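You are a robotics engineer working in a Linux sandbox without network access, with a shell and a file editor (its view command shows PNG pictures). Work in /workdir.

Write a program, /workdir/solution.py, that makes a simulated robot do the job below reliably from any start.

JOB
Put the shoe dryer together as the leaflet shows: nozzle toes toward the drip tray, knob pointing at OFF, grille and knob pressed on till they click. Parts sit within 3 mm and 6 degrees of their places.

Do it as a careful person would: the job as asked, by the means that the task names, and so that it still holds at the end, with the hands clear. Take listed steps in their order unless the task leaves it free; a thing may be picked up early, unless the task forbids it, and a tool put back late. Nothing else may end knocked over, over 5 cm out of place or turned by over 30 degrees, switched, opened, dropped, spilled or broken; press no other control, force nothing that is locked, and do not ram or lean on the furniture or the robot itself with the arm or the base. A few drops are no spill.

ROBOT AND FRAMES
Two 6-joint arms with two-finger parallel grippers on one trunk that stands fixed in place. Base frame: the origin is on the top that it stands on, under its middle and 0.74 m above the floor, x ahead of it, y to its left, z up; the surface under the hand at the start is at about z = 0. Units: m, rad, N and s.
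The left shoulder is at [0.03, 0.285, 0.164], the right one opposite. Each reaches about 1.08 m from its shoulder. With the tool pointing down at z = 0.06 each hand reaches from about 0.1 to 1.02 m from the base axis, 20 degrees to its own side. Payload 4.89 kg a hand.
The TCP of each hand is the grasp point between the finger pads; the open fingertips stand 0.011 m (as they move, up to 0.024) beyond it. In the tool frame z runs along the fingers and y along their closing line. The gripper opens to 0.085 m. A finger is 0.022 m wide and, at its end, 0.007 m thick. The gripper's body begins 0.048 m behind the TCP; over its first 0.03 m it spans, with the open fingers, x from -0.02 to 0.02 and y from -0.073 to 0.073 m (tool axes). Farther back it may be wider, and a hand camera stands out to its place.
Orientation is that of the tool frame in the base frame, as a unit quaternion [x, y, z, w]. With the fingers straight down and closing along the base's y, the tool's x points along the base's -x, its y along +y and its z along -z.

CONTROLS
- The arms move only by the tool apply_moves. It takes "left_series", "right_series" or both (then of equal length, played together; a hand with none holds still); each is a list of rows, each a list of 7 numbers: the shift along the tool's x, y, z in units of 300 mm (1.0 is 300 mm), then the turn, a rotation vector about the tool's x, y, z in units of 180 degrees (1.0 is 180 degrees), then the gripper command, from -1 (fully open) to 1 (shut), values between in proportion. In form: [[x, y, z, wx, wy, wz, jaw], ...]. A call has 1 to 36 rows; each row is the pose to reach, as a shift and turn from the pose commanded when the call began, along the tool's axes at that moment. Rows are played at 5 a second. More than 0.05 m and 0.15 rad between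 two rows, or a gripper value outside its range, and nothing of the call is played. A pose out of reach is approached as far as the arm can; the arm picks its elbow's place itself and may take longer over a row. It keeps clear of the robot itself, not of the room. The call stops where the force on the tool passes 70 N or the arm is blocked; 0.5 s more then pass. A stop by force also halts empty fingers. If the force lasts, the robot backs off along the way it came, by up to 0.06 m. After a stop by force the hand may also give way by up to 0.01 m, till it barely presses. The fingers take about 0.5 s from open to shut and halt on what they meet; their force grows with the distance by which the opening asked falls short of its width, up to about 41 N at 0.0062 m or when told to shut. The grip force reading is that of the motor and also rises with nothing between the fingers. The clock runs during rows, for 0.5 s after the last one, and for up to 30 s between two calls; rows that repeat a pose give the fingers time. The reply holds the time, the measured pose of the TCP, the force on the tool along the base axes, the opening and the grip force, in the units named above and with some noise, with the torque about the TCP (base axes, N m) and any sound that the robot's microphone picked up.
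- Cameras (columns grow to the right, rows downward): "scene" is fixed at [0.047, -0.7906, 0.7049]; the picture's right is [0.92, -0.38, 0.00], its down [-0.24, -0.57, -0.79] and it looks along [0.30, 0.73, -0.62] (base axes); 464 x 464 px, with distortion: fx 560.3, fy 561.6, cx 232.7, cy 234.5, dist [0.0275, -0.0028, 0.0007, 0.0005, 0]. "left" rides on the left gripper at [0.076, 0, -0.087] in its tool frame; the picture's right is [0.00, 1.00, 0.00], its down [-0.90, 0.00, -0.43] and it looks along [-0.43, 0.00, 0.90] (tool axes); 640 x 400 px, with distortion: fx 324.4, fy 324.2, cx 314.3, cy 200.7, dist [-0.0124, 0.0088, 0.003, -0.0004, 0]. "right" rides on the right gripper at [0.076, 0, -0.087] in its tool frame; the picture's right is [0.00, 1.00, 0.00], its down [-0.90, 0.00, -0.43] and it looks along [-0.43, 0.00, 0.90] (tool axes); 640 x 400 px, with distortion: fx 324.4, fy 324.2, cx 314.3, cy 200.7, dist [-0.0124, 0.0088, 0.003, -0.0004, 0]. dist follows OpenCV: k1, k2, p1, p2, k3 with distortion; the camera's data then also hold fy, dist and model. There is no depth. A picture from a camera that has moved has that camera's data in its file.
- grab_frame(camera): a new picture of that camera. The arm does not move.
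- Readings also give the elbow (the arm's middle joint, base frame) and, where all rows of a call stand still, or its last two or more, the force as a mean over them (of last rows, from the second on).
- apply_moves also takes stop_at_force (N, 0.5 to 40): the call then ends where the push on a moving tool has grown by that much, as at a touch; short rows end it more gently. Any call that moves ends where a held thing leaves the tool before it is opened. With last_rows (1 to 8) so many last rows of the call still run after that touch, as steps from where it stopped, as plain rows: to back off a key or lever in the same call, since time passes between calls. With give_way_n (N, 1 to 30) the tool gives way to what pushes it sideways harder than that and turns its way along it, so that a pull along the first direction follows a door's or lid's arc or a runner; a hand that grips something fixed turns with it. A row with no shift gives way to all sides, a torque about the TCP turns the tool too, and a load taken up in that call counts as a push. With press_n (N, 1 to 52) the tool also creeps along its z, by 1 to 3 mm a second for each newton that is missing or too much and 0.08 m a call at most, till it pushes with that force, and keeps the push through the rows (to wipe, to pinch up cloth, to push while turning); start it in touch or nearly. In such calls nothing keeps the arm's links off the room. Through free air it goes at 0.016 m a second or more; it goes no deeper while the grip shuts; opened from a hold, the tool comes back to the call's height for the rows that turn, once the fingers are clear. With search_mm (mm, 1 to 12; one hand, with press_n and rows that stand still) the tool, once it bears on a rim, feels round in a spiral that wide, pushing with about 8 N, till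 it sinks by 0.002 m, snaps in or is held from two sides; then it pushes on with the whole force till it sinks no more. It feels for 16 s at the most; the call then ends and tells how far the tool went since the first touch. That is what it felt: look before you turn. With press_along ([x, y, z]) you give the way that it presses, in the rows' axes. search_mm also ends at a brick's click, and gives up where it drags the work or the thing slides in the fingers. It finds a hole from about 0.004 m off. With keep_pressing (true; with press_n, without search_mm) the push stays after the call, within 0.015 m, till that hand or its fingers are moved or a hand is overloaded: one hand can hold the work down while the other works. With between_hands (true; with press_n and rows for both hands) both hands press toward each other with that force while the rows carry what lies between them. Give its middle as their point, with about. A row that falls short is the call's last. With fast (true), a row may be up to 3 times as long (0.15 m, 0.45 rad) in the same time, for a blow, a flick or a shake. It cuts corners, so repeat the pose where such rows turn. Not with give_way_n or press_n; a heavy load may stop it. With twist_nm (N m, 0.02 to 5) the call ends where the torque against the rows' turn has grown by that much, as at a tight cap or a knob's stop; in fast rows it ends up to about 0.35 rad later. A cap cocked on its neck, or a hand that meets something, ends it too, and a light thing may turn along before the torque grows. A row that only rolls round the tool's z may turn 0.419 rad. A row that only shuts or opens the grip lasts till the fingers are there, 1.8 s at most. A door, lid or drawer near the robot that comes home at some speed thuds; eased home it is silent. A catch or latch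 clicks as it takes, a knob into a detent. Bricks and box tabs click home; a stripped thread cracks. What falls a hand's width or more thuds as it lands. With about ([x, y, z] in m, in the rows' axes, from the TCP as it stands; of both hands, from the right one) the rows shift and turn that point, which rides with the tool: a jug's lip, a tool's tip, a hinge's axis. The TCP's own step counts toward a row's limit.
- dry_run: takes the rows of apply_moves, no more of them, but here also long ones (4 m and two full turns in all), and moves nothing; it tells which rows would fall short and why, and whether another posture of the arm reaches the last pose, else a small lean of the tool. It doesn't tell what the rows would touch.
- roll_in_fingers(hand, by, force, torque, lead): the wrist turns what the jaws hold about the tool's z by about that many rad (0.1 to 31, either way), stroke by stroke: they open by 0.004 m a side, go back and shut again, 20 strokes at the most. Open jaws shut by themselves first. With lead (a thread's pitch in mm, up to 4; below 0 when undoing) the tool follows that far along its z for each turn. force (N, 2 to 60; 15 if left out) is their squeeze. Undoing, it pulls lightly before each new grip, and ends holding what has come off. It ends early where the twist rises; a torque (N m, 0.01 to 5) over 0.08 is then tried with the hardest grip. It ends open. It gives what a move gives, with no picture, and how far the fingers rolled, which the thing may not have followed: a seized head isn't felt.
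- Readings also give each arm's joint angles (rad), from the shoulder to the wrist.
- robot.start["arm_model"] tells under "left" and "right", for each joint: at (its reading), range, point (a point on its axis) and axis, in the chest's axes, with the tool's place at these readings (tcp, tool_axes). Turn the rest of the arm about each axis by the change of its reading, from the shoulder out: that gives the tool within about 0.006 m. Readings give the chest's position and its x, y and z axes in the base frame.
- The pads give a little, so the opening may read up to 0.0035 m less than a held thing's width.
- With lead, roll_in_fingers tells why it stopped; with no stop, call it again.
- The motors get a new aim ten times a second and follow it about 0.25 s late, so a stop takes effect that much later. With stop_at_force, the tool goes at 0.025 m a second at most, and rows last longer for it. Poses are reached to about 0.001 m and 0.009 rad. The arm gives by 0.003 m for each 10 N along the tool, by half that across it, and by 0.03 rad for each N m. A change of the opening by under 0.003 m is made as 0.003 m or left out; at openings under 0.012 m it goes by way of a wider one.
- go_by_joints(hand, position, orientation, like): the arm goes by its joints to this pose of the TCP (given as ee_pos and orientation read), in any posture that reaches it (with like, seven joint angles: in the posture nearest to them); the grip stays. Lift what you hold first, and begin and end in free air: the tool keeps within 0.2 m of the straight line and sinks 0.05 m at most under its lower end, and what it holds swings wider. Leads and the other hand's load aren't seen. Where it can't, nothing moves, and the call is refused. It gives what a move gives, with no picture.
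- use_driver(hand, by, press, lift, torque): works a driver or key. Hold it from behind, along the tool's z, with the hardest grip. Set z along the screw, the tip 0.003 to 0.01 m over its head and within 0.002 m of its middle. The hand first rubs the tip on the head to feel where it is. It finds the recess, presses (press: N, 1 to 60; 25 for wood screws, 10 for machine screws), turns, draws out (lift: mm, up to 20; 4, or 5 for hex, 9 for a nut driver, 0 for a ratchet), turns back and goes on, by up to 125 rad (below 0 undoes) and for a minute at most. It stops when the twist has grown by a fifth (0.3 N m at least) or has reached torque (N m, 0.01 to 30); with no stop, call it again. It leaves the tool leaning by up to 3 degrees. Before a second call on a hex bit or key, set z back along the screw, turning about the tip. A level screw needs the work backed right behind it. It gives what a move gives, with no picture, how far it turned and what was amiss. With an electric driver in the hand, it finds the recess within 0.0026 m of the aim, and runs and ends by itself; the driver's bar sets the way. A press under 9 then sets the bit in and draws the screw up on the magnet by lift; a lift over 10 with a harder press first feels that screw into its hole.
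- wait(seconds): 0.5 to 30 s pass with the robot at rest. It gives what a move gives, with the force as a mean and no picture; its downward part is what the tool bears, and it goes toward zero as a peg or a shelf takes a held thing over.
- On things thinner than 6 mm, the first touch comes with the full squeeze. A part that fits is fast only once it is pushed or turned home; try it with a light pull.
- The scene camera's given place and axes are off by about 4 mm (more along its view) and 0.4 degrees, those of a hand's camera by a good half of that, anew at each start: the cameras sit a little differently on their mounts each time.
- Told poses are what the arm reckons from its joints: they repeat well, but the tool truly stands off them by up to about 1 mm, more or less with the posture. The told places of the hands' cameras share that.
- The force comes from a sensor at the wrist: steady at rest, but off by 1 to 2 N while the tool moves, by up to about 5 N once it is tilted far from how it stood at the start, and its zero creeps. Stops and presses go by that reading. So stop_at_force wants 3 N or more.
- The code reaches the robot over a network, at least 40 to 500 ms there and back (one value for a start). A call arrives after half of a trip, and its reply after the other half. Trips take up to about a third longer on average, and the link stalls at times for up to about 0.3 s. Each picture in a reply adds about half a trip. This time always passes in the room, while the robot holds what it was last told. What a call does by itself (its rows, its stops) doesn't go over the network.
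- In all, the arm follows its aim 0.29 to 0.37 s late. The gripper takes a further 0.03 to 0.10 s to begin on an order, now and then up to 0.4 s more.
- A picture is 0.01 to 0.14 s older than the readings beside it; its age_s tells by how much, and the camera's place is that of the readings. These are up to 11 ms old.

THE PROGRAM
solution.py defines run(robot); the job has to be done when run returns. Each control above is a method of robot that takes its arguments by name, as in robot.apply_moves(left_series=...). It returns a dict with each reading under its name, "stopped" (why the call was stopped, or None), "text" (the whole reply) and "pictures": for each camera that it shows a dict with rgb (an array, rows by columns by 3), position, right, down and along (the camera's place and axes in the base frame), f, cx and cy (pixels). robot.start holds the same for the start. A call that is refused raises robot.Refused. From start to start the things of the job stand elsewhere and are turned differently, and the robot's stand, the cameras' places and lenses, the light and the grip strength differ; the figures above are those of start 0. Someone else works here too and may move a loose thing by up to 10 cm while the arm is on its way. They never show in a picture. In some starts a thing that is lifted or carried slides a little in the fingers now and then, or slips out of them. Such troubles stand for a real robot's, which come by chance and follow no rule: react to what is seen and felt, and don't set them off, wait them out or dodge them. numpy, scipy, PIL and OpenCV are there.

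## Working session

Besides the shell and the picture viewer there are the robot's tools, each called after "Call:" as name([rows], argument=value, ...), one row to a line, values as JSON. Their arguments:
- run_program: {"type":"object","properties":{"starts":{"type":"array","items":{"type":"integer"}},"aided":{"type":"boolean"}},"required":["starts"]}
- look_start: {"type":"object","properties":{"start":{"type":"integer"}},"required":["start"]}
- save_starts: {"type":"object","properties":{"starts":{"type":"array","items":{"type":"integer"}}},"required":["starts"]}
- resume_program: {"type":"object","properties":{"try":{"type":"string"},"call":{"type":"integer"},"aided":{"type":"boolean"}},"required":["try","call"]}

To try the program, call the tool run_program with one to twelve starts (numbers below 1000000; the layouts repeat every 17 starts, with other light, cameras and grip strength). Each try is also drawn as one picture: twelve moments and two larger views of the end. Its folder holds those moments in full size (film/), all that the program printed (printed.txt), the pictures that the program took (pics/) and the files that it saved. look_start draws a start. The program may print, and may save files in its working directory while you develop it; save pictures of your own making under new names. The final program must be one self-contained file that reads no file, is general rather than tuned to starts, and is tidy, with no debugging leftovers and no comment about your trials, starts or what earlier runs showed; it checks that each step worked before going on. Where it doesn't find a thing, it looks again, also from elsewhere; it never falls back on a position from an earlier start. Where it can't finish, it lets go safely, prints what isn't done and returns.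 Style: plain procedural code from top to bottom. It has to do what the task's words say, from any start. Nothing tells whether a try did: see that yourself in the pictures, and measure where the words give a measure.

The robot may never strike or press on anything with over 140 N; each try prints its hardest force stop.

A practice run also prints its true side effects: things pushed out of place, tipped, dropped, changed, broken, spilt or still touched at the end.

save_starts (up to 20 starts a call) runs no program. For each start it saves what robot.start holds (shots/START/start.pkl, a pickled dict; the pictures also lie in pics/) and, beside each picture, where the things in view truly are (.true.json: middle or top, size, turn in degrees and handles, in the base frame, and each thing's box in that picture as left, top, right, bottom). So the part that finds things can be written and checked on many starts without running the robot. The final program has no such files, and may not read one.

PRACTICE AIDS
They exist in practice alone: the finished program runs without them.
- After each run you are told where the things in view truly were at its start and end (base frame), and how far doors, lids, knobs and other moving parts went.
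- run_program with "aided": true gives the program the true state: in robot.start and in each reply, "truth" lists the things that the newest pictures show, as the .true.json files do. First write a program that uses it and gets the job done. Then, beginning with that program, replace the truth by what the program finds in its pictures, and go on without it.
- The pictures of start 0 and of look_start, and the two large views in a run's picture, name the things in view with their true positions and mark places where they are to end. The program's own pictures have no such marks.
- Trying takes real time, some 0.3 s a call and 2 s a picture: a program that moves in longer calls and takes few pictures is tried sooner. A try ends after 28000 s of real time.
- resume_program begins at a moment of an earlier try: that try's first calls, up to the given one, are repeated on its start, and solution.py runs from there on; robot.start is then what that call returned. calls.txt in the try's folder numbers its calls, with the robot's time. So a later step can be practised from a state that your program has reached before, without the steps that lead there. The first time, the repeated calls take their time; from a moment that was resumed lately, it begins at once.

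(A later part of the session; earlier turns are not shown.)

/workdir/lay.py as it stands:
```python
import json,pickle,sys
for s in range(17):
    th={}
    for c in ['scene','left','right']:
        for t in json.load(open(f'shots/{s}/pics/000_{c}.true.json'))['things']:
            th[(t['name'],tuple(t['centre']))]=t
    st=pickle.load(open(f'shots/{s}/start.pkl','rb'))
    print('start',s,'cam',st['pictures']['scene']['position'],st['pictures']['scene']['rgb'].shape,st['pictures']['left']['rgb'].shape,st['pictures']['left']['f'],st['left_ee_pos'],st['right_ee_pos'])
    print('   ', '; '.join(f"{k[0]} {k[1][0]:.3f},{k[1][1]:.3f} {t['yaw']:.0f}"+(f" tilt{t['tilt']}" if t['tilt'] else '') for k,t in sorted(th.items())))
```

```bash
cd /workdir; cat dev/p2_fit.py; cat dev/vlib.py
```

```text
# ---------------------------------------------------------------- shape models

TONES = {"dark": (-0.33, -0.33, -0.33), "light": (0.33, 0.33, 0.33), "pale": (-0.6, 0.0, 1.0), "grey": (-1.0, 0.0, 0.5),
         "blue": (-0.7, 0.0, 0.7), "red": (0.7, -0.7, 0.0), "green": (-0.7, 0.8, 0.0), "any": (0.0, 0.0, 0.0)}


def ring(half_x, half_y, z, rounding=0.0, x=0.0, y=0.0, facets=4):
    """A rounded rectangle, counterclockwise seen from above."""
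    points = []
    for corner, (sx, sy) in enumerate(((1, 1), (-1, 1), (-1, -1), (1, -1))):
        for angle in np.linspace(0, np.pi / 2, facets + 1 if rounding else 1) + corner * np.pi / 2:
            points.append((x + sx * (half_x - rounding) + rounding * np.cos(angle),
                           y + sy * (half_y - rounding) + rounding * np.sin(angle), z))
    return np.array(points)


def circle(radius, z, x=0.0, y=0.0, facets=36):
    angles = np.arange(facets) * 2 * np.pi / facets
    return np.c_[x + radius * np.cos(angles), y + radius * np.sin(angles), np.full(facets, z)]


def prism(lower, top, tone, creases=False):
    return lower, np.c_[lower[:, :2], np.full(len(lower), top)], tone, creases


def build_model(solids, marks=()):
    """Solids are convex (lower ring, upper ring, tone, whether the upper rim shows as a crease).

    Marks are (ring, tone) on upward faces. The model lists their edges, each with the normals
    of the two faces that meet in it, and the planes that bound each solid.
    """
    edges, hulls = [], []
    for index, (lower, upper, tone, creases) in enumerate(solids):
        lower_next, upper_next = np.roll(lower, -1, 0), np.roll(upper, -1, 0)
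        sides = unit(np.cross(upper_next - lower, upper - lower_next))
        caps = unit(np.array([-np.cross(lower, lower_next).sum(0), np.cross(upper, upper_next).sum(0)]))
        normals = np.r_[sides, caps]
        hulls.append(np.c_[normals, (np.r_[lower, upper] @ normals.T).max(0)])
        for k in range(len(lower)):
            edges += [(lower[k], lower_next[k], sides[k], caps[0], TONES[tone], (index, 0, 0)),
                      (upper[k], upper_next[k], sides[k], caps[1], TONES[tone], (index, creases, 0)),
                      (lower[k], upper[k], sides[k], sides[k - 1], TONES[tone], (index, 0, 0))]
    for points, tone in marks:
        for a, b in zip(points, np.roll(points, -1, 0)):
            edges.append((a, b, unit(np.cross(b - a, UP)), UP, TONES[tone], (-1, 0, 1)))
    model = dict(zip(("from", "to", "side", "cap", "tone", "role"), np.array(edges, float).transpose(1, 0, 2)))
    width = max(len(hull) for hull in hulls)
    model["hulls"] = np.array([np.r_[hull, np.repeat(hull[:1], width - len(hull), 0)] for hull in hulls])
    model["solid tones"] = np.array([TONES[solid[2]] for solid in solids])
    model["rings"] = [np.r_[solid[0], solid[1]] for solid in solids]
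    model["corners"] = np.concatenate(model["rings"])
    model["middle"] = (model["corners"].min(0) + model["corners"].max(0)) / 2
    model["half"] = np.ptp(model["corners"], axis=0) / 2
    return model


def pierce(model, eye, points):
    """Where the rays from the eye (at 0) to the points (at 1) enter each solid; inf where they miss it."""
    hulls = model["hulls"]
    slope = np.tensordot(points - eye, hulls[..., :3], (1, 2))
    slope[np.abs(slope) < 1e-12] = 1e-12
    reach = (hulls[..., 3] - hulls[..., :3] @ eye) / slope
    enter = np.where(slope < 0, reach, 0).max(-1)
    return np.where(enter < np.where(slope > 0, reach, np.inf).min(-1), enter, np.inf)


def outline(model, eye, spacing):
    """Points on the model's edges that show from the eye: place, direction, outward way, tone and edge number."""
    ray = eye - (model["from"] + model["to"]) / 2
    side, cap = (model["side"] * ray).sum(1) > 0, (model["cap"] * ray).sum(1) > 0
    owner, crease, mark = model["role"].T
    chosen = np.flatnonzero(np.where(mark > 0, cap, (side != cap) | (side & cap & (crease > 0))))
    ends = np.cumsum(np.linalg.norm(model["to"][chosen] - model["from"][chosen], axis=1))
    stations = np.arange(spacing / 2, ends[-1], spacing)
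    slot = np.searchsorted(ends, stations)
    edge = chosen[slot]
    direction = unit(model["to"][edge] - model["from"][edge])
    points = model["to"][edge] - direction * (ends[slot] - stations)[:, None]
    across = unit(np.cross(direction, points - eye))
    outward = model["side"][edge] + model["cap"][edge] * (side != cap)[edge, None] * (mark[edge, None] == 0)
    outward = across * np.sign((across * outward).sum(1))[:, None]
    enter = pierce(model, eye, points + 0.0005 * outward)
    rim = ((side != cap) & (mark == 0))[edge]
    alike = (model["tone"][edge, None] == model["solid tones"]).all(-1) & rim[:, None]
    foreign = owner[edge, None] != np.arange(len(model["hulls"]))
    keep = ~(foreign & ((enter < 0.99) | (alike & np.isfinite(enter)))).any(1)
    tones = model["tone"][edge] * (rim | (mark[edge] > 0))[:, None]
    return points[keep], direction[keep], outward[keep], tones[keep], edge[keep]


# ---------------------------------------------------------------- pictures

def camera_pose(view):
    return view["tool"] @ state["mount"][view["hand"]]


def project(view, points, camera=None):
    """Pixels and depths of points."""
    camera = camera_pose(view) if camera is None else camera
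    local = (points - camera[:3, 3]) @ camera[:3, :3]
    depth = local[..., 2]
    x, y = np.moveaxis(np.clip(local[..., :2] / np.maximum(depth, 1e-3)[..., None], -3, 3), -1, 0)
    k1, k2, p1, p2, k3 = view["dist"]
    r2 = np.minimum(x * x + y * y, 2.0)
    gain = 1 + r2 * (k1 + r2 * (k2 + r2 * k3))
    u = x * gain + 2 * p1 * x * y + p2 * (r2 + 2 * x * x)
    v = y * gain + p1 * (r2 + 2 * y * y) + 2 * p2 * x * y
    return np.stack([u * view["f"] + view["cx"], v * view["fy"] + view["cy"]], -1), depth


def sample(image, pixels):
    """The image's values at a two-dimensional array of pixel places."""
    return cv2.remap(image, pixels.astype(np.float32), None, cv2.INTER_LINEAR, borderMode=cv2.BORDER_REPLICATE)


def in_sight(view, points, others=()):
    """Which points lie in the picture with neither the robot nor one of the other things in front of them."""
    pixels, depth = project(view, points)
    rows, columns = view["cover"].shape
    u, v = np.moveaxis(np.round(pixels).astype(int), -1, 0)
    clear = (u > 3) & (v > 3) & (u < columns - 4) & (v < rows - 4) & (depth > 0.02)
    clear &= depth < view["cover"][np.clip(v, 0, rows - 1), np.clip(u, 0, columns - 1)]
    return clear & ~hidden(camera_pose(view)[:3, 3], points, others)


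def hidden(eye, points, others):
    """Which points have one of the things between them and the eye."""
    covered = np.zeros(len(points), bool)
    rays = unit(points - eye)
    for thing in others:
        model, back = MODELS[thing["kind"]], inverse(thing["pose"])
        towards = carry(thing["pose"], model["middle"]) - eye
        near = np.flatnonzero(towards @ towards - (rays @ towards) ** 2 < model["half"] @ model["half"])
        if len(near):
            covered[near] |= (pierce(model, carry(back, eye), carry(back, points[near])) < 0.99).any(1)
    return covered


def finger_shapes(opening):
    """Corner points of convex pieces that cover the fingers, in the tool frame."""
    half, tip = opening / 2, tip_reach(opening)
    pieces = []
    for side in (1, -1):
        for wide, inner, outer, back, front in ((0.0115, 0.0, 0.008, 0.04, 0.0), (0.01, 0.006, 0.016, 0.05, 0.006),
                                                (0.015, 0.004, 0.036, 0.06, 0.036), (0.021, -0.004, 0.045, 0.075, 0.043)):
            pieces.append(np.array([(x, side * (half + y), tip - z)
                                    for x in (-wide, wide) for y in (inner, outer) for z in (back, front)]))
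    return pieces


def make_view(hand, picture):
    """A picture with its camera's data, the tool's pose and the depth at which the robot covers each pixel."""
    told = shift(*picture["position"])
    told[:3, :3] = Rotation.from_matrix(np.array([picture[k] for k in ("right", "down", "along")]).T).as_matrix()
    if hand not in state["told mount"]:
        state["told mount"][hand] = state["mount"][hand] = inverse(tool_now(hand)) @ told
    view = {key: picture[key] for key in ("f", "fy", "cx", "cy", "dist")}
    view.update(hand=hand, tool=tool_now(hand), opening=opening_now(hand))
    view["tool"][:3, :3] = told[:3, :3] @ state["told mount"][hand][:3, :3].T
    view["image"] = cv2.GaussianBlur(np.asarray(picture["rgb"], np.float32), (0, 0), 0.6)
    cover = np.full(view["image"].shape[:2], np.inf, np.float32)
    mast = [(-0.27 * z, 0, 0.1 + z, 0.026) for z in np.arange(0, 0.8, 0.025)]
    mast += [(x, 0, 0.103, 0.03) for x in np.arange(-0.1, 0.07, 0.02)] + [(0, 0, z, 0.053) for z in (0.015, 0.06)]
    feet = [(0.06, y, z, 0.07) for y in (0.42, -0.42) for z in np.arange(0.02, 0.2, 0.03)]
    balls = np.r_[mast, feet, whole_arm(hand)[:WRIST_BALLS.start], whole_arm(OTHER[hand])]
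    shell = unit(np.array([(x, y, z) for x in (-1, 0, 1) for y in (-1, 0, 1) for z in (-1, 0, 1) if x or y or z]))
    pixels, depths = project(view, balls[:, None, :3] + 1.05 * balls[:, 3:, None] * shell)
    for k in np.argsort(-depths.mean(1)):
        if depths[k].min() > 0.02:
            cv2.fillConvexPoly(cover, cv2.convexHull(pixels[k].astype(np.int32)), float(depths[k].mean()))
    fingers = np.zeros(cover.shape, np.uint8)
    for piece in finger_shapes(view["opening"]):
        pixels = project(view, carry(view["tool"], piece))[0]
        cv2.fillConvexPoly(fingers, cv2.convexHull(np.round(pixels).astype(np.int32)), 1)
    rim = 7 if hand in state["calibrated"] else 25
    cover[cv2.dilate(fingers, np.ones((rim, rim), np.uint8)) > 0] = 0
    view["cover"] = cover
    return view


def take_view(hand):
    view = make_view(hand, state["robot"].grab_frame(camera=hand)["pictures"][hand])
    state["views"].append(view)
    return view


# ---------------------------------------------------------------- fitting models to edges

def edge_profiles(view, model, pose, others, span):
    """For each visible edge point, how well an edge of the right tone shows at each offset across it."""
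    camera = camera_pose(view)
    eye = carry(inverse(pose), camera[:3, 3])
    distance = np.linalg.norm(eye - model["middle"])
    spacing = max(2.5 * distance / view["f"], np.linalg.norm(model["half"]) / 45)
    local, direction, outward, tones, edge = outline(model, eye, spacing)
    points = carry(pose, local)
    keep = np.ones(len(points), bool) if others is None else in_sight(view, points, others)
    found = {"all": len(points), "points": points[keep], "local": local[keep], "edge": edge[keep]}
    if keep.sum() < 6:
        return None
    points, tones = points[keep], tones[keep]
    pixels, depth = project(view, points)
    tangent = unit(project(view, points + 1e-4 * direction[keep] @ pose[:3, :3].T)[0] - pixels)
    normal = tangent[:, ::-1] * [1, -1]
    away = project(view, points + 1e-4 * outward[keep] @ pose[:3, :3].T)[0] - pixels
    normal *= np.where((normal * away).sum(1) < 0, -1, 1)[:, None]
    offsets = np.arange(-span - 2, span + 2.1, 0.5)
    line = pixels[:, None] + offsets[:, None] * normal[:, None]
    colours = sum(sample(view["image"], line + k * tangent[:, None]) for k in (-1.2, 0, 1.2)) / 3
    steep = np.linalg.norm(colours[:, 5:-3] - colours[:, 3:-5], axis=-1)
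    logs = np.log(colours + 8)
    tone = np.einsum("nsc,nc->ns", logs[:, :-8] - logs[:, 8:], tones)
    tone = np.where(tones.any(1)[:, None], tone, 0.5 * np.linalg.norm(logs[:, :-8] - logs[:, 8:], axis=-1))
    before, here, after = steep[:, :-2], steep[:, 1:-1], steep[:, 2:]
    peak = (here > before) & (here >= after)
    found["offsets"] = offsets[5:-5] + 0.25 * (before - after) / np.minimum(before - 2 * here + after, -1e-6) * peak
    clear = np.clip(tone[:, 1:-1] / 0.12 - 0.25, 0, 1) * np.clip(here / 4 - 0.4, 0, 1)
    found["merit"] = peak * clear * np.sqrt(here / (here.max(1, keepdims=True) + 1e-6))
    scaled = (pixels - [view["cx"], view["cy"]]) / view["f"]
    pull = np.c_[normal, -(normal * scaled).sum(1)] @ camera[:3, :3].T * (view["f"] / depth)[:, None]
    found.update(pixels=pixels, normal=normal, slope=np.c_[pull, np.cross(points - pose[:3, 3], pull)])
    return found


def fit_model(views, model, pose, spread, others=(), spans=(7, 4, 3), anchor=None):
    """Moves the model onto the edges in the views.

    spread is how far (shifts and turns, base axes) the pose may be from the anchor, by default the
    given pose. The result has the pose, the share of the visible edge points that lie on an edge
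    (support), the share of the points that are visible (seen), and the pose's information matrix.
    """
    anchor = pose if anchor is None else anchor
    prior = np.diag(1 / np.square(spread)) if np.ndim(spread) == 1 else np.linalg.inv(spread)
    result = {"pose": pose, "support": 0.0, "seen": 0.0, "information": np.zeros((6, 6)), "each": [None] * len(views)}
    for span in spans:
        profiles = [edge_profiles(view, model, pose, others, span) for view in views]
        used = [found for found in profiles if found]
        if not used:
            return result
        offsets, merit, slope = (np.concatenate([found[key] for found in used]) for key in ("offsets", "merit", "slope"))
        rows, step, lag = np.arange(len(slope)), np.zeros(6), difference(pose, anchor)
        for width in np.geomspace(0.6 * span, max(0.6, 0.15 * span), 7):
            miss = offsets - (slope @ step)[:, None]
            best = np.argmax(merit / (1 + (miss / width) ** 2), 1)
            miss = miss[rows, best]
            weight = merit[rows, best] / (1 + (miss / width) ** 2) ** 2
            information = slope.T @ (slope * weight[:, None]) / max(width, 0.8) ** 2
            pull = slope.T @ (weight * miss) / max(width, 0.8) ** 2
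            step += np.linalg.solve(information + prior, pull - prior @ (lag + step))
        pose = nudged(pose, step)
    good = (np.abs(miss) < 1.3) & (merit[rows, best] > 0.25)
    cuts = np.cumsum([len(found["slope"]) for found in used])[:-1]
    for found, hits, place, share in zip(used, *(np.split(x, cuts) for x in (good, offsets[rows, best], weight))):
        found.update(good=hits, place=place, weight=share)
    result.update(pose=pose, support=good.mean(), information=information, each=profiles,
                  seen=max(len(found["slope"]) / found["all"] for found in used))
    return result

import pickle,glob,time,sys
for f in ('p1_arm','p2_fit'): exec(open(f'/workdir/dev/{f}.py').read())
def reset(): state.update({'mount':{},'told mount':{},'calibrated':set(),'views':[],'far wall':.69,'left wall':.54})
def load(path):
    d=pickle.load(open(path,'rb')); reset(); V=[]
    for c in d['pics']:
        state['reading']=c['reading']; v=make_view(c['hand'],c); v.update(tag=c['tag'],rgb=c['rgb'],truth=c['truth'],reading=c['reading']); V.append(v)
    return V,d['truth']
def loadpk(path):
    c=pickle.load(open(path,'rb')); h=c['hand']; r=dict(pickle.load(open('/workdir/shots/0/start.pkl','rb')))
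    for k in('ee_pos','orientation','grip_width','joint angles'): r[h+'_'+k]=c[k]
    r[OTHER[h]+'_joint angles']=[-2.5,-.5,0,1,1,1.5,0]
    state['reading']=r; v=make_view(h,c); v['rgb']=c['rgb']; v['tag']=path.split('/')[-1]; return v
KIND={'dryer body':'body','fan wheel':'wheel','charcoal filter':'filter','drip tray':'tray','air tube':'tube','shoe nozzle':'nozzle','fan grille':'grille','timer knob':'knob','dryer leaflet':'leaflet'}
def true_pose(t):
    k=KIND[t['name']]; P=shift(*t['centre'][:2])@turn('z',t['yaw'])
    if k=='body': P=P@shift(y=.03)
    if k=='nozzle': P=P@shift(y=.014)
    if k=='filter' and t['tilt']: P=P@shift(z=.007)@turn('y',90)@shift(z=-.027)
    return P
def draw(view,found,scale=3,size=None,gam=.7):
    px=found['pixels']; lo=np.maximum(px.min(0)-12,0).astype(int); hi=np.minimum(px.max(0)+12,[639,399]).astype(int)
    if size: scale=size/max(hi-lo)
    im=(255*(view['rgb'][lo[1]:hi[1],lo[0]:hi[0],::-1]/255.)**gam).astype('u1'); im=cv2.resize(im,None,fx=scale,fy=scale,interpolation=cv2.INTER_CUBIC)
    for p,g in zip(px,found['good']):
        cv2.circle(im,tuple(map(int,np.round(((p-lo+.5)*scale-.5)*16))),14,(0,255,0) if g else (0,0,255),-1,cv2.LINE_AA,4)
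    if size: o=np.zeros((size,size,3),'u1'); o[:im.shape[0],:im.shape[1]]=im[:size,:size]; im=o
    return im
def sheet(ims,cols,name='a'):
    H=max(i.shape[0] for i in ims);W=max(i.shape[1] for i in ims)
    o=np.zeros((H*((len(ims)+cols-1)//cols),W*cols,3),np.uint8)
    for k,i in enumerate(ims): o[k//cols*H:k//cols*H+i.shape[0],k%cols*W:k%cols*W+i.shape[1]]=i
    cv2.imwrite('/workdir/pics/'+name+'.png',o)
def measure(make,par,obs,spread,sig=None,rounds=3,spans=(7,4,3),fixed=()):
    """obs: list of [views,pose]; fits dims in par (dict, mm)"""
    keys=[k for k in par if k not in fixed]; p0=dict(par); anchors=[o[1] for o in obs]
    for it in range(rounds):
        m=make({k:v/1000 for k,v in par.items()}); dm=[make({j:(v+(.05 if j==k else 0))/1000 for j,v in par.items()}) for k in keys]
        A=np.diag([1/(sig or 3)**2]*len(keys)); b=A@np.array([p0[k]-par[k] for k in keys]); res=[]
        for o,an in zip(obs,anchors):
            r=fit_model(o[0],m,o[1],spread,spans=spans,anchor=an); r=fit_model(o[0],m,r['pose'],spread,spans=(3,),anchor=an); o[1]=r['pose']; res.append(r)
            Js,Jp,w,y=[],[],[],[]
            for f in r['each']:
                if not f: continue
                e=f['edge']; t=(np.linalg.norm(f['local']-m['from'][e],axis=1)/np.linalg.norm(m['to'][e]-m['from'][e],axis=1))[:,None]
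                Js.append(np.stack([(((d['from'][e]*(1-t)+d['to'][e]*t-f['local'])@o[1][:3,:3].T)*f['slope'][:,:3]).sum(1)/.05 for d in dm],1)); Jp.append(f['slope']); w.append(f['weight']); y.append(f['place'])
            if not Js: continue
            Js,Jp,w,y=map(np.concatenate,(Js,Jp,w,y)); Pr=np.diag(1/np.square(spread)); Hp=np.linalg.inv(Jp.T@(Jp*w[:,None])+Pr); C=Js.T@(Jp*w[:,None])
            A+=Js.T@(Js*w[:,None])-C@Hp@C.T; b+=Js.T@(w*y)-C@Hp@(Jp.T@(w*y)-Pr@difference(o[1],an))
        d=np.linalg.solve(A,b)
        for k,x in zip(keys,d): par[k]+=x
    sd=np.sqrt(np.diag(np.linalg.inv(A)))
    print(' '.join(f'{k}={par[k]:.2f}({s:.2f})' for k,s in zip(keys,sd)),'support',np.mean([r['support'] for r in res]).round(2))
    return res
_cp=camera_pose
def camera_pose(view): return view['camera'] if 'camera' in view else _cp(view)
RUNS=['007_start0','007_start9','007_start13']+[f'008_start{k}' for k in(1,2,3,4,5,6,7,8,10,11,12,16)]
def cached():
    C=pickle.load(open('/workdir/dev/cache.pkl','rb'))
    for V,T in C.values():
        for v in V: v['image']=cv2.GaussianBlur(np.asarray(v['rgb'],np.float32),(0,0),.6)
    return C
```

```bash
cd /workdir; cat dev/m_cal.py; echo ------; cat dev/m_parts.py; echo -----; cat dev/x_base.py; echo -----; cat dev/x_collect.py; echo ----; cat dev/mk_cache.py; echo; python3 lay.py
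```

```text
exec(open('/workdir/dev/vlib.py').read())
PAD=np.array([[0,0,1,0],[0,-1,0,0],[1,0,0,0],[0,0,0,1.]])
def mkpads(y=.0467,x=-.0071): return build_model([prism(ring(.0171,.0025,.0109,x=x,y=s*y),.011,'pale') for s in(1,-1)])
def mkbody(p):
    S=[prism(ring(p['a'],p['b'],0,p['r']),p['H'],'pale'),prism(ring(p['la'],(p['ly']-.055)/2,0,y=-(p['ly']+.055)/2),p['lh'],'pale')]
    S+=[prism(ring(p['sa'],p['sb'],p['H'],p['sr'],x=s*p['sx']),p['sh'],'dark') for s in(1,-1)]
    M=[(ring(p['fa'],p['fb'],p['H'],x=p['fx']),'dark'),(circle(p['wr'],p['H']),'dark')]
    return build_model(S,M)
BP=dict(a=160,b=60,r=12,H=60,la=148.6,ly=120,lh=24,sa=14.1,sb=22.2,sr=5.4,sx=120,sh=80,fa=7.5,fb=35.5,fx=-70,wr=35.8)
def calib(h,views,B,body,pads,usef=True,spans=(12,7,4,3)):
    for rnd in range(2):
        mount=state['mount'][h]; told=state['told mount'][h]
        A=np.diag(1/np.square([.003]*3+[.005]*3+[.01,.01,.03])); b=-A@np.r_[difference(mount,told),0,0,0]; out=[]
        for k,v in enumerate(views):
            T=[(body,B,(),[.004,.004,.004,.015,.015,.015],[.0004,.0004,.0005,.004,.004,.001])]
            if k<4 and usef: T.append((pads,v['tool']@PAD,None,[.003]*3+[.006]*3,[.0002]*3+[.012]*3))
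            for m,P,oth,spread,noise in T:
                r=fit_model([v],m,P,spread,oth,spans if rnd==0 else (4,3))
                if r['support']<.4 or r['seen']<.4: continue
                R=v['tool'][:3,:3]; arm=P[:3,3]-camera_pose(v)[:3,3]
                J=np.zeros((6,9)); J[:3,:3]=J[3:,3:6]=-R; J[:3,3:6]=-np.cross(R.T,arm).T
                if m is body: J[[0,1,5],[6,7,8]]=1
                W=np.linalg.inv(np.linalg.inv(r['information']+np.eye(6))+np.diag(np.square(noise)))
                y=difference(r['pose'],P); A+=J.T@W@J; b+=J.T@W@y; out.append((m is body,y,J,r))
        d=np.linalg.solve(A,b); state['mount'][h]=nudged(mount,d[:6]); B=nudged(B,np.array([d[6],d[7],0,0,0,d[8]]))
    return B,[(ib,y-J@d,r) for ib,y,J,r in out]
RUNS=['007_start0','007_start9','007_start13']+[f'008_start{k}' for k in(1,2,3,4,5,6,7,8,10,11,12,16)]
if __name__=='__main__' and len(sys.argv)>1:
  body=mkbody({k:v/1000 for k,v in BP.items()}); pads=mkpads(); FF=[]; RR=[]
  for f in RUNS:
    V,T=load(f'runs/{f}/data.pkl'); P=true_pose([t for t in T if t['name']=='dryer body'][0])
    for h in HANDS:
        vs=[v for v in V if v['hand']==h and v['tag'] in('s','body')]
        B,out=calib(h,vs,P,body,pads,sys.argv[1]=='f')
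        r=[fit_model([v],pads,v['tool']@PAD,[.003]*3+[.0001]*3,None,(12,7,4,3)) for v in vs[:4]]
        fo=np.median([difference(inverse(v['tool'])@x['pose'],PAD)[:3] for v,x in zip(vs,r)],0)*1000; FF.append(fo)
        res=np.array([o[1] for o in out if o[0]])*1000; RR+=list(res)
        print(f[4:],h[0],'mount',(difference(state['mount'][h],state['told mount'][h])*1000).round(1),'body',(difference(B,P)*1000)[[0,1,5]].round(1),'fing',fo.round(2),np.round([x['support'] for x in r],1).min(),len(res),res.std(0).round(1),np.mean([o[2]['support'] for o in out if o[0]]).round(2))
  print(np.mean(FF,0),np.std(FF,0),np.mean(RR,0),np.std(RR,0))
------
exec(open('/workdir/dev/vlib.py').read())
C=cached(); TONES['slate']=(-1.4,0,.9)
def loft(y0,z0,y1,z1,hx,rr):
    L=np.hypot(y0-y1,z0-z1)/2
    return carry(shift(0,(y0+y1)/2,(z0+z1)/2)@turn('x',np.degrees(np.arctan2(z0-z1,y0-y1))),ring(hx,L,0,min(rr,hx-1e-4,L-1e-4),facets=3))
def nozzle(p):
    R=[ring(.018,.026,z,p['r0'],facets=3) for z in(0,p['z1'])]+[loft(*[p[k+str(i)] for k in('by','bz','fy','fz','hx','r')]) for i in range(2,9)]
    return build_model([(a,b,'blue',False) for a,b in zip(R,R[1:])])
NP=dict(r0=10,z1=25)
for i,row in enumerate([(21.5,45,-25,42,19.7,12.8),(12,65.5,-27.5,56,20.5,13.5),(-2,82.7,-32,67,20.8,13),(-18,93.5,-39,75.5,20,12),(-33,98.5,-46,81,18,10),(-44,99,-51.5,84.5,14.5,7.5),(-50,97,-54,87,10.5,5)]): NP.update({k+str(i+2):x for k,x in zip(('by','bz','fy','fz','hx','r'),row)})
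MK={'tube':(lambda p:build_model([prism(ring(p['a'],p['b'],p['z0'],p['r']),p['h'],'slate',True),prism(ring(p['sa'],p['sb'],p['h'],p['sr']),p['t0'],'slate'),(ring(p['sa'],p['sb'],p['t0'],p['sr']),ring(p['ta'],p['tb'],p['top'],p['tr']),'slate',False)],[(ring(p['ia'],p['ib'],p['top']+1e-4,p['ir']),'dark')]),dict(a=18,b=26,r=10,z0=0,h=75,sa=14.5,sb=22.5,sr=6.2,t0=92,ta=13,tb=21,tr=4.7,top=95,ia=12,ib=20,ir=3.8)),
'wheel':(lambda p:build_model([prism(circle(p['r'],p['z0']),p['h'],'red'),prism(circle(p['hr'],p['h'],facets=20),p['top'],'any',True)]),dict(r=32,z0=0,h=3,hr=8,top=27)),
'grille':(lambda p:build_model([prism(circle(p['pr'],0),p['z0'],'dark'),prism(circle(p['r'],p['z0']),p['h'],'dark'),prism(circle(p['hr'],p['h'],facets=20),p['top'],'any')],[(circle(p['ir'],p['h']+1e-4),'any')]),dict(r=41,pr=35,z0=6,h=9.5,hr=9,top=23,ir=32)),
'knob':(lambda p:build_model([prism(circle(p['r'],p['z0'],facets=28),p['h'],'dark')],[(ring(p['w'],(p['y1']-p['y0'])/2,p['pz'],y=(p['y1']+p['y0'])/2),'light')]),dict(r=15.3,z0=0,h=19.5,w=1.5,y0=2,y1=15.5,pz=20.2)),
'filter':(lambda p:build_model([prism(ring(p['a'],p['b'],p['z0']),p['h'],'green',True)]),dict(a=7,b=35,z0=0,h=54)),
'tray':(lambda p:build_model([(ring(p['a0'],p['b0'],p['z0'],p['r']),ring(p['a'],p['b'],p['h'],p['r']),'blue',False)]),dict(a=130,b=22.5,a0=130,b0=22.5,r=5,z0=0,h=22)),
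'nozzle':(nozzle,NP)}
for kind in sys.argv[1:]:
    make,par=MK[kind]; m=make({k:v/1000 for k,v in par.items()}); obs=[]
    for f,(V,T) in C.items():
        for t in T:
            if KIND.get(t['name'])!=kind or t['tilt']: continue
            P=true_pose(t); vs=[]
            for v in V:
                if f=='006' and not(v['tag'].startswith('body') or '_t' in v['tag']): continue
                c=carry(P,m['corners'])
                if in_sight(v,c).mean()>.85 and np.linalg.norm(v['camera'][:3,3]-P[:3,3])<(.47 if f!='006' else .5):
                    r=fit_model([v],m,P,[.001,.001,.0003,.001,.001,.02],spans=(5,3))
                    if r['support']>.5: vs.append(v)
            if len(vs)>(1 if kind in('tube','nozzle') else 0): obs.append([vs,P])
    if kind=='nozzle':
        for f,tag,P in [('010_start5','held shoe nozzle',None),('010_start5','over shoe nozzle',None),('010_start5','after shoe nozzle',shift(.333,.174,.21)@turn('z',-91))]:
            v=[v for v in C[f][0] if v['tag']==tag][0]
            if P is None: P=v['tool']@inverse(shift(0,0,.047+tip_reach(.041))@turn('z',90)@DOWN)
            obs.append([[v],fit_model([v],m,P,[.001,.001,.001,.01,.01,.01],spans=(12,6,3))['pose']])
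        v=[v for v in C['006'][0] if v['tag']=='nozzle_held.pkl'][0]
        best=max((fit_model([v],m,v['tool']@inverse(shift(0,y,z)@turn('z',-90)@DOWN),[.002,.002,.002,.03,.03,.03],spans=(20,12,6,3)) for y in(-.02,-.014,-.008) for z in(.062,.068,.074)),key=lambda r:r['support'])
        print((inverse(best['pose'])@v['tool']).round(3),best['support']); obs.append([[v],best['pose']])
    P0=[o[1] for o in obs]
    res=measure(make,par,obs,[.001,.001,.0002,.001,.001,.02],rounds=4,sig=1.5 if kind!='nozzle' else 1,spans=(5,3))
    D=np.array([np.r_[(inverse(p)@o[1])[:3,3]*1000,heading(inverse(p)@o[1])] for p,o in zip(P0,obs)]); print(kind,len(obs),D.mean(0).round(2),D.std(0).round(2))
    L=[(np.linalg.norm(v['camera'][:3,3]-o[1][:3,3]),v,f) for o,r in zip(obs,res) for v,f in zip(o[0],r['each']) if f]; L.sort(key=lambda x:x[0])
    sheet([draw(v,f,size=250) for d,v,f in L[:4]+L[4:28:3]+L[len(L)//2:][:12:3]],8,kind)
-----
import pickle,time
CAM=np.eye(4); CAM[:3,:3]=np.array([[0,1,0],[-.903,0,-.43],[-.43,0,.903]]).T; CAM[:3,3]=.076,0,-.087
CAM[:3,:3]=Rotation.from_matrix(CAM[:3,:3]).as_matrix()
def aim(eye,target,yaw):
    along=unit(np.array(target,float)-eye); f=np.array([np.cos(np.radians(yaw)),np.sin(np.radians(yaw)),0])
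    right=unit(np.cross(f,along)); c=shift(*eye); c[:3,:3]=np.c_[right,np.cross(along,right),along]
    return c@inverse(CAM)
PICS=[]; OBS=[block(shift(),1,1,0,.1),block(shift(.62,.053),.1,.21,0,.27)]
PARK={'left':aim((.42,.40,.46),(.42,.40,0),0),'right':aim((.40,-.40,.46),(.40,-.40,0),0)}
def shot(h,tag,names=()):
    r=state['robot'].grab_frame(camera=h); c=dict(r['pictures'][h]); c.update(hand=h,tag=tag,truth=r['truth'],reading={k:v for k,v in state['reading'].items() if k not in('pictures','truth','arm_model')}); PICS.append(c)
    for t in r['truth']:
        if t['name'] in names and (t['centre'][2]>.012 and abs(t['centre'][1]-.05)<.2 and t['centre'][0]<.42 or t['name'] not in('air tube','shoe nozzle')): print('   truth',tag,t['name'],t['centre'],t['yaw'],t['tilt'],t['foot_top_z'],{k:v for k,v in t.items() if k not in('name','centre','yaw','tilt','foot_top_z','size','box')})
def goto(h,T):
    q=joints_for(h,T)[0]; oa=whole_arm(OTHER[h])
    p=None if np.isnan(q).any() else find_path(h,model_joints(h),q,lambda j:clearance(h,j,OBS,opening_now(h),None,oa))
    if p is None: raise Trouble(f'no path {h} {T[:3,3]} {q}')
    follow(h,p)
def log(h,tag,ref=None):
    r=state['reading']; d=difference(tool_now(h),ref)*1000 if ref is not None else np.r_[tool_now(h)[:3,3]*1000,0,0,0]
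    extra={k:v for k,v in r.items() if not k.startswith(('left_','right_','chest')) and k not in('pictures','truth','text','stopped','time_s') and 'joints allow' not in k and not k.startswith('stopped')}
    print(tag,np.round(d,1),'F',np.round(r[h+'_ft_force'],1),'T',np.round(r[h+'_ft_torque'],2),'w',r[h+'_grip_width'],(r['stopped'] or '').split(':',1)[-1][:45],extra or '')
def pick(h,T,op,lift=.2):
    goto(h,shift(z=max(.2-T[2,3],.1))@T); set_jaws(h,op); glide(h,shift(z=.03)@T); glide(h,T,.01); set_jaws(h,0); log(h,' grip',T); glide(h,shift(z=lift)@T)
def begin(robot):
    state.update(robot=robot,reading=robot.start,jaw={h:-1.0 for h in HANDS}); state['far wall']=.735; state['left wall']=.685
-----
import pickle,time
CAM=np.eye(4); CAM[:3,:3]=np.array([[0,1,0],[-.903,0,-.43],[-.43,0,.903]]).T; CAM[:3,3]=.076,0,-.087
CAM[:3,:3]=Rotation.from_matrix(CAM[:3,:3]).as_matrix()
def aim(eye,target,yaw):
    along=unit(np.array(target,float)-eye); f=np.array([np.cos(np.radians(yaw)),np.sin(np.radians(yaw)),0])
    right=unit(np.cross(f,along)); c=shift(*eye); c[:3,:3]=np.c_[right,np.cross(along,right),along]
    return c@inverse(CAM)
def run(robot):
    state.update(robot=robot,reading=robot.start,jaw={h:-1.0 for h in HANDS})
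    truth={}; pics=[]
    def note(r):
        for t in r['truth']:
            for k in list(truth):
                if k[0]==t['name'] and (t['name'] not in('air tube','shoe nozzle') or np.hypot(*np.subtract(k[1],t['centre'])[:2])<.02): del truth[k]
            truth[(t['name'],tuple(t['centre']))]=t
    note(robot.start)
    def shot(h,tag):
        r=robot.grab_frame(camera=h); note(r); c=dict(r['pictures'][h]); c.update(hand=h,tag=tag,truth=r['truth'],reading={k:v for k,v in state['reading'].items() if k not in('pictures','truth','arm_model')}); pics.append(c)
    ext=np.max([(whole_arm(h)[:,:2]+whole_arm(h)[:,3:]).max(0) for h in HANDS],0)
    state['far wall']=max(.69,ext[0]+.012); state['left wall']=max(.54,ext[1]+.012)
    for h in HANDS:
        T=tool_now(h); T[2,3]=max(T[2,3],.34); glide(h,T)
    obs=[block(shift(),1,1,0,.1),block(shift(.7,.02),.27,.36,0,.275)]
    def goto(h,T,quiet=False):
        q=joints_for(h,T)[0]; oa=whole_arm(OTHER[h]); t=time.time()
        p=None if np.isnan(q).any() else find_path(h,model_joints(h),q,lambda j:clearance(h,j,obs,.085,None,oa))
        if p is None:
            if not quiet: print('no path',h,T[:3,3].round(2))
            return False
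        if len(p)>2: print('path',len(p),round(time.time()-t,2))
        follow(h,p); return True
    park={'left':aim((.42,.27,.46),(.42,.33,0),0),'right':aim((.40,-.40,.46),(.40,-.40,0),0)}
    goto('right',park['right']); shot('right','s'); goto('left',park['left']); shot('left','s')
    for h in HANDS:
        m=MIRROR[h]
        for eye,tg,yaw in (((.45,.08,.46),(.47,.05,0),0),((.24,.04,.42),(.16,.06,0),0),((.26,.16,.40),(.13,.26,0),-30),((.32,.27 if h=='left' else .52,.44),(.25,.42 if h=='left' else .5,0),0)):
            if goto(h,aim(np.array(eye)*m,np.array(tg)*m,yaw*m[1])): shot(h,'s')
        goto(h,park[h])
    print(len(truth),'things')
    if len(truth)>=13:
        obs.clear()
    for t in truth.values():
        obs.append(block(shift(*t['centre'][:2])@turn('z',t['yaw']),t['size'][0]/2,t['size'][1]/2 if t['tilt']==0 else .04,0,t['foot_top_z'][1],0,.005))
    body=[t for t in truth.values() if t['name']=='dryer body'][0]
    B=shift(*body['centre'][:2])@turn('z',body['yaw'])@shift(y=.03)
    for h in HANDS:
        for yaw,off in((0,0),(90,15),(-90,15),(180,25)):
            f=np.array([np.cos(np.radians(yaw)),np.sin(np.radians(yaw)),0]); c=B[:3,3]+[0,0,.06]
            for y2 in (yaw,yaw+25,yaw-25):
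                if goto(h,aim(c+.26*(UP*np.cos(np.radians(off))-f*np.sin(np.radians(off))),c+.02*f,y2),True): shot(h,'body'); break
        for t in list(truth.values()):
            if 'dryer' in t['name'] or (t['centre'][1]>0)!=(h=='left'): continue
            for y in sorted([(t['yaw']+90+k*180+180)%360-180 for k in(0,1)],key=abs):
                if goto(h,shift(*t['centre'][:2],max(.14,t['foot_top_z'][1]+.08))@turn('z',y)@DOWN,True): shot(h,'hover '+t['name']); break
            else: print('no hover',t['name'],t['centre'])
        goto(h,park[h])
    pickle.dump(dict(pics=pics,truth=list(truth.values())),open('data.pkl','wb'))
----
import sys; sys.argv=sys.argv[:1]
exec(open('/workdir/dev/m_cal.py').read())
body=build_model([prism(ring(.1598,.0598,.0045,.0118),.0594,'pale'),prism(ring(.148,.0325,.002,y=-.0875),.0244,'pale')]+[prism(ring(.0145,.0225,.06,.0062,x=x),.077,'dark') for x in(.12,-.12)],[(ring(.00736,.0354,.0595,x=-.07),'dark'),(circle(.0359,.0595),'dark')])
pads=build_model([prism(ring(.0171,.0025,.0112,x=-.0094,y=s*.0467),.0113,'pale') for s in(1,-1)])
C={}
def fin(V,P):
    for h in HANDS:
        vs=[v for v in V if v['hand']==h and v['opening']>.084]; B,out=calib(h,vs,P,body,pads)
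        print(h,(difference(state['mount'][h],state['told mount'][h])*1000).round(1),(difference(B,P)*1000).round(1),len(out),np.mean([o[2]['support'] for o in out]).round(2))
    for v in V: v['camera']=_cp(v); v['image']=None; v['cover']=v['cover'].astype(np.float16)
for f in RUNS:
    V,T=load(f'runs/{f}/data.pkl'); fin(V,true_pose([t for t in T if t['name']=='dryer body'][0])); C[f]=(V,T)
    if f=='008_start5': M5=dict(state['mount'])
for f in['009_start5','010_start5']:
    V,_=load(f'runs/{f}/data.pkl')
    for v in V: v['camera']=v['tool']@M5[v['hand']]; v['image']=None
    C[f]=(V,[])
reset(); V=[loadpk(p) for p in sorted(glob.glob('runs/006_start5/*.pkl')+glob.glob('runs/005_start5/*_t?.pkl'))]
for v in V: v['camera']=v['tool']@M5[v['hand']]; v['image']=None
C['006']=(V,C['008_start5'][1])
pickle.dump(C,open('dev/cache.pkl','wb'))

start 0 cam [ 0.047  -0.7906  0.7049] (464, 464, 3) (400, 640, 3) 324.4 [0.5324, 0.1766, 0.3038] [0.4994, -0.2558, 0.3628]
    air tube 0.164,0.084 -147; air tube 0.353,0.224 -170; air tube 0.470,-0.117 15; charcoal filter 0.459,0.239 162; drip tray 0.409,0.370 1; dryer body 0.316,-0.023 -87; dryer leaflet 0.617,-0.047 -90; fan grille 0.205,-0.334 -172; shoe nozzle 0.414,-0.324 -156; shoe nozzle 0.470,-0.211 27; timer knob 0.441,-0.432 -141
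start 1 cam [0.0824 0.1712 1.1175] (464, 464, 3) (400, 640, 3) 324.4 [0.5286, 0.1878, 0.2827] [0.5302, -0.1844, 0.2913]
    air tube 0.452,0.397 -168; air tube 0.455,0.240 -24; air tube 0.459,0.058 -26; air tube 0.479,-0.102 149; charcoal filter 0.177,0.339 3; drip tray 0.290,0.404 -68; dryer body 0.283,0.043 -88; dryer leaflet 0.617,0.053 -90; fan grille 0.127,-0.254 -125; fan wheel 0.097,-0.133 9; shoe nozzle 0.360,-0.345 -37; shoe nozzle 0.397,-0.197 136; timer knob 0.200,-0.381 -4
start 2 cam [-0.5273 -1.8152  1.284 ] (464, 464, 3) (400, 640, 3) 324.4 [0.4928, 0.2688, 0.355] [0.6534, -0.282, 0.2721]
    air tube 0.150,0.322 80; air tube 0.354,0.402 -94; air tube 0.366,0.327 113; air tube 0.544,0.306 0; charcoal filter 0.536,0.232 -128; drip tray 0.259,0.277 -77; dryer body 0.304,-0.052 -91; dryer leaflet 0.563,-0.061 -91; fan wheel 0.483,-0.354 -7; shoe nozzle 0.328,-0.332 133; shoe nozzle 0.357,-0.480 84; timer knob 0.208,-0.419 8
start 3 cam [-0.0353  0.073   1.0686] (464, 464, 3) (400, 640, 3) 324.4 [0.5227, 0.2034, 0.3462] [0.5549, -0.271, 0.2788]
    air tube 0.373,0.295 -148; air tube 0.387,0.221 -86; air tube 0.440,0.010 -159; air tube 0.492,0.274 -7; charcoal filter 0.432,0.142 175; drip tray 0.107,0.201 -101; dryer body 0.283,-0.074 -95; dryer leaflet 0.617,-0.047 -90; fan grille 0.273,-0.361 62; fan wheel 0.075,-0.283 -157; shoe nozzle 0.401,-0.438 0; shoe nozzle 0.448,-0.259 -42; timer knob 0.177,-0.371 -44
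start 4 cam [-0.2906 -1.4057  1.1512] (464, 464, 3) (400, 640, 3) 324.4 [0.5812, 0.2332, 0.3418] [0.5676, -0.3195, 0.3054]
    air tube 0.371,0.333 -13; air tube 0.439,0.098 -44; air tube 0.445,0.230 115; air tube 0.447,-0.038 -162; charcoal filter 0.185,0.382 90; drip tray 0.202,0.211 25; dryer body 0.303,-0.047 -90; dryer leaflet 0.617,-0.047 -90; fan grille 0.229,-0.417 170; shoe nozzle 0.438,-0.300 85; shoe nozzle 0.444,-0.405 -66; timer knob 0.427,-0.521 45
start 5 cam [ 0.055  -0.8398  0.4569] (464, 464, 3) (400, 640, 3) 324.4 [0.5217, 0.4237, 0.3147] [0.5568, -0.0662, 0.3463]
    air tube 0.109,0.170 151; air tube 0.409,0.268 -180; air tube 0.441,0.058 -5; air tube 0.453,-0.016 141; charcoal filter 0.455,0.400 106; drip tray 0.240,0.384 -75; dryer body 0.303,0.053 -90; dryer leaflet 0.617,0.053 -90; fan grille 0.199,-0.208 -49; fan wheel 0.354,-0.205 -9; shoe nozzle 0.443,-0.191 -7; shoe nozzle 0.504,-0.330 -167; timer knob 0.362,-0.329 -56
start 6 cam [-0.0826  0.08    1.0891] (464, 464, 3) (400, 640, 3) 324.4 [0.5621, 0.2451, 0.3372] [0.5603, -0.202, 0.3144]
    air tube 0.288,0.223 -11; air tube 0.381,0.236 -144; air tube 0.412,0.382 125; air tube 0.477,0.091 177; charcoal filter 0.320,0.311 63; drip tray 0.128,0.217 -143; dryer body 0.330,-0.056 -4; dryer leaflet 0.617,-0.047 -90; fan grille 0.219,-0.349 -102; fan wheel 0.037,-0.280 -104; shoe nozzle 0.246,-0.219 73; shoe nozzle 0.400,-0.291 129; timer knob 0.345,-0.465 106
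start 7 cam [-0.2731 -1.3792  1.1418] (464, 464, 3) (400, 640, 3) 324.4 [0.583, 0.1695, 0.3027] [0.5563, -0.2716, 0.3118]
    air tube 0.405,0.177 88; air tube 0.429,0.252 28; air tube 0.455,-0.060 -83; charcoal filter 0.508,0.206 95; drip tray 0.113,0.125 85; dryer body 0.303,-0.047 -90; dryer leaflet 0.611,-0.074 -86; fan grille 0.202,-0.408 -168; fan wheel 0.196,-0.301 -175; shoe nozzle 0.362,-0.438 151; shoe nozzle 0.388,-0.284 -119; timer knob 0.244,-0.507 72
start 8 cam [-0.2244  0.1363  1.4583] (464, 464, 3) (400, 640, 3) 324.4 [0.3051, 0.24, 0.365] [0.5526, -0.1018, 0.3151]
    air tube 0.134,0.233 86; air tube 0.359,0.249 41; air tube 0.369,0.417 -73; air tube 0.425,0.199 -5; charcoal filter 0.356,0.337 -26; drip tray 0.266,0.360 -97; dryer body 0.269,-0.003 166; dryer leaflet 0.599,-0.016 -90; fan grille 0.109,-0.277 148; fan wheel 0.222,-0.198 166; shoe nozzle 0.369,-0.193 96; shoe nozzle 0.387,-0.299 -108; timer knob 0.454,-0.377 114
start 9 cam [-0.1011  0.0121  0.84  ] (464, 464, 3) (400, 640, 3) 324.4 [0.4608, 0.4542, 0.2981] [0.5571, -0.0677, 0.342]
    air tube 0.312,0.299 -156; air tube 0.436,0.419 144; air tube 0.448,0.334 -101; charcoal filter 0.025,0.202 76; drip tray 0.184,0.375 -90; dryer body 0.250,0.051 -92; dryer leaflet 0.509,0.046 -104; fan grille 0.199,-0.317 -31; fan wheel -0.025,-0.131 0; shoe nozzle 0.287,-0.189 37; shoe nozzle 0.434,-0.303 40; timer knob 0.293,-0.308 -41
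start 10 cam [0.0487 0.0812 1.1263] (464, 464, 3) (400, 640, 3) 324.4 [0.6354, 0.1766, 0.2804] [0.6111, -0.3754, 0.3224]
    air tube 0.130,-0.049 166; air tube 0.162,0.115 -26; air tube 0.379,0.356 -54; air tube 0.457,0.034 -138; charcoal filter 0.473,0.161 -19; drip tray 0.131,0.266 1; dryer body 0.310,-0.045 -93; dryer leaflet 0.617,-0.076 -89; fan grille 0.199,-0.340 33; fan wheel 0.136,-0.205 -94; shoe nozzle 0.339,-0.414 -40; shoe nozzle 0.416,-0.287 -140; timer knob 0.403,-0.511 -134
start 11 cam [-0.7206 -1.6957  1.3006] (464, 464, 3) (400, 640, 3) 324.4 [0.6184, 0.2292, 0.328] [0.4997, -0.2555, 0.2783]
    air tube 0.137,0.120 -57; air tube 0.382,0.249 -35; air tube 0.442,-0.014 -5; air tube 0.442,0.341 157; charcoal filter 0.059,0.257 -1; drip tray 0.233,0.263 -90; dryer body 0.282,-0.067 90; dryer leaflet 0.616,-0.036 -91; fan grille 0.180,-0.355 -11; fan wheel 0.165,-0.506 -42; shoe nozzle 0.368,-0.284 -66; shoe nozzle 0.489,-0.332 -172; timer knob 0.277,-0.382 30
start 12 cam [-0.2754 -0.4417  1.2432] (464, 464, 3) (400, 640, 3) 324.4 [0.4749, 0.2988, 0.3606] [0.5514, -0.1041, 0.2661]
    air tube 0.056,0.182 88; air tube 0.331,0.516 169; air tube 0.405,0.334 29; air tube 0.413,0.095 -74; charcoal filter 0.144,0.242 75 tilt90; drip tray 0.216,0.401 -95; dryer body 0.272,0.085 -89; dryer leaflet 0.565,0.114 -91; fan grille 0.150,-0.282 139; fan wheel 0.082,-0.091 -163; shoe nozzle 0.209,-0.143 -87; shoe nozzle 0.319,-0.292 135
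start 13 cam [0.0434 0.0728 1.1307] (464, 464, 3) (400, 640, 3) 324.4 [0.5621, 0.4827, 0.3013] [0.5596, -0.0352, 0.3509]
    air tube 0.355,0.309 -111; air tube 0.438,0.030 -170; air tube 0.445,0.289 100; air tube 0.449,0.501 138; charcoal filter 0.490,0.371 102; drip tray 0.238,0.417 -100; dryer body 0.303,0.053 -90; dryer leaflet 0.589,0.016 -91; fan grille 0.259,-0.184 -80; fan wheel 0.128,-0.190 26; shoe nozzle 0.389,-0.386 88; shoe nozzle 0.426,-0.198 50; timer knob 0.248,-0.389 -110
start 14 cam [0.0219 0.2874 1.0655] (464, 464, 3) (400, 640, 3) 324.4 [0.4957, 0.2627, 0.311] [0.5191, -0.2127, 0.2804]
    air tube 0.143,0.106 78; air tube 0.297,0.366 42; air tube 0.448,0.183 113; air tube 0.465,0.022 58; charcoal filter 0.319,0.175 -166; drip tray 0.197,0.286 -98; dryer body 0.320,-0.059 -89; dryer leaflet 0.617,-0.037 -88; fan grille 0.195,-0.365 -99; fan wheel 0.137,-0.127 -87; shoe nozzle 0.379,-0.283 163; shoe nozzle 0.471,-0.394 50; timer knob 0.260,-0.456 -64
start 15 cam [ 0.0791 -0.0063  1.1195] (464, 464, 3) (400, 640, 3) 324.4 [0.5908, 0.3018, 0.2747] [0.5839, -0.2998, 0.3408]
    air tube 0.322,0.407 -97; air tube 0.363,0.302 60; air tube 0.469,-0.038 -82; air tube 0.477,0.077 -24; charcoal filter 0.399,0.199 17; drip tray 0.189,0.334 99; dryer body 0.301,-0.016 -91; dryer leaflet 0.618,0.023 -89; fan grille 0.147,-0.305 17; fan wheel 0.147,-0.198 17; shoe nozzle 0.370,-0.335 -81; shoe nozzle 0.490,-0.257 -180; timer knob 0.311,-0.410 50
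start 16 cam [ 0.003  -0.7312  0.5494] (464, 464, 3) (400, 640, 3) 324.4 [0.4998, 0.4591, 0.2681] [0.3869, 0.0348, 0.3426]
    air tube 0.327,0.466 10; air tube 0.349,0.373 138; air tube 0.437,0.490 23; charcoal filter 0.204,0.162 95; drip tray 0.245,0.421 -100; dryer body 0.387,0.062 -89; dryer leaflet 0.610,0.075 -91; fan wheel 0.160,-0.035 122; shoe nozzle 0.364,-0.165 110; shoe nozzle 0.516,-0.209 14; timer knob 0.253,-0.338 -164
```

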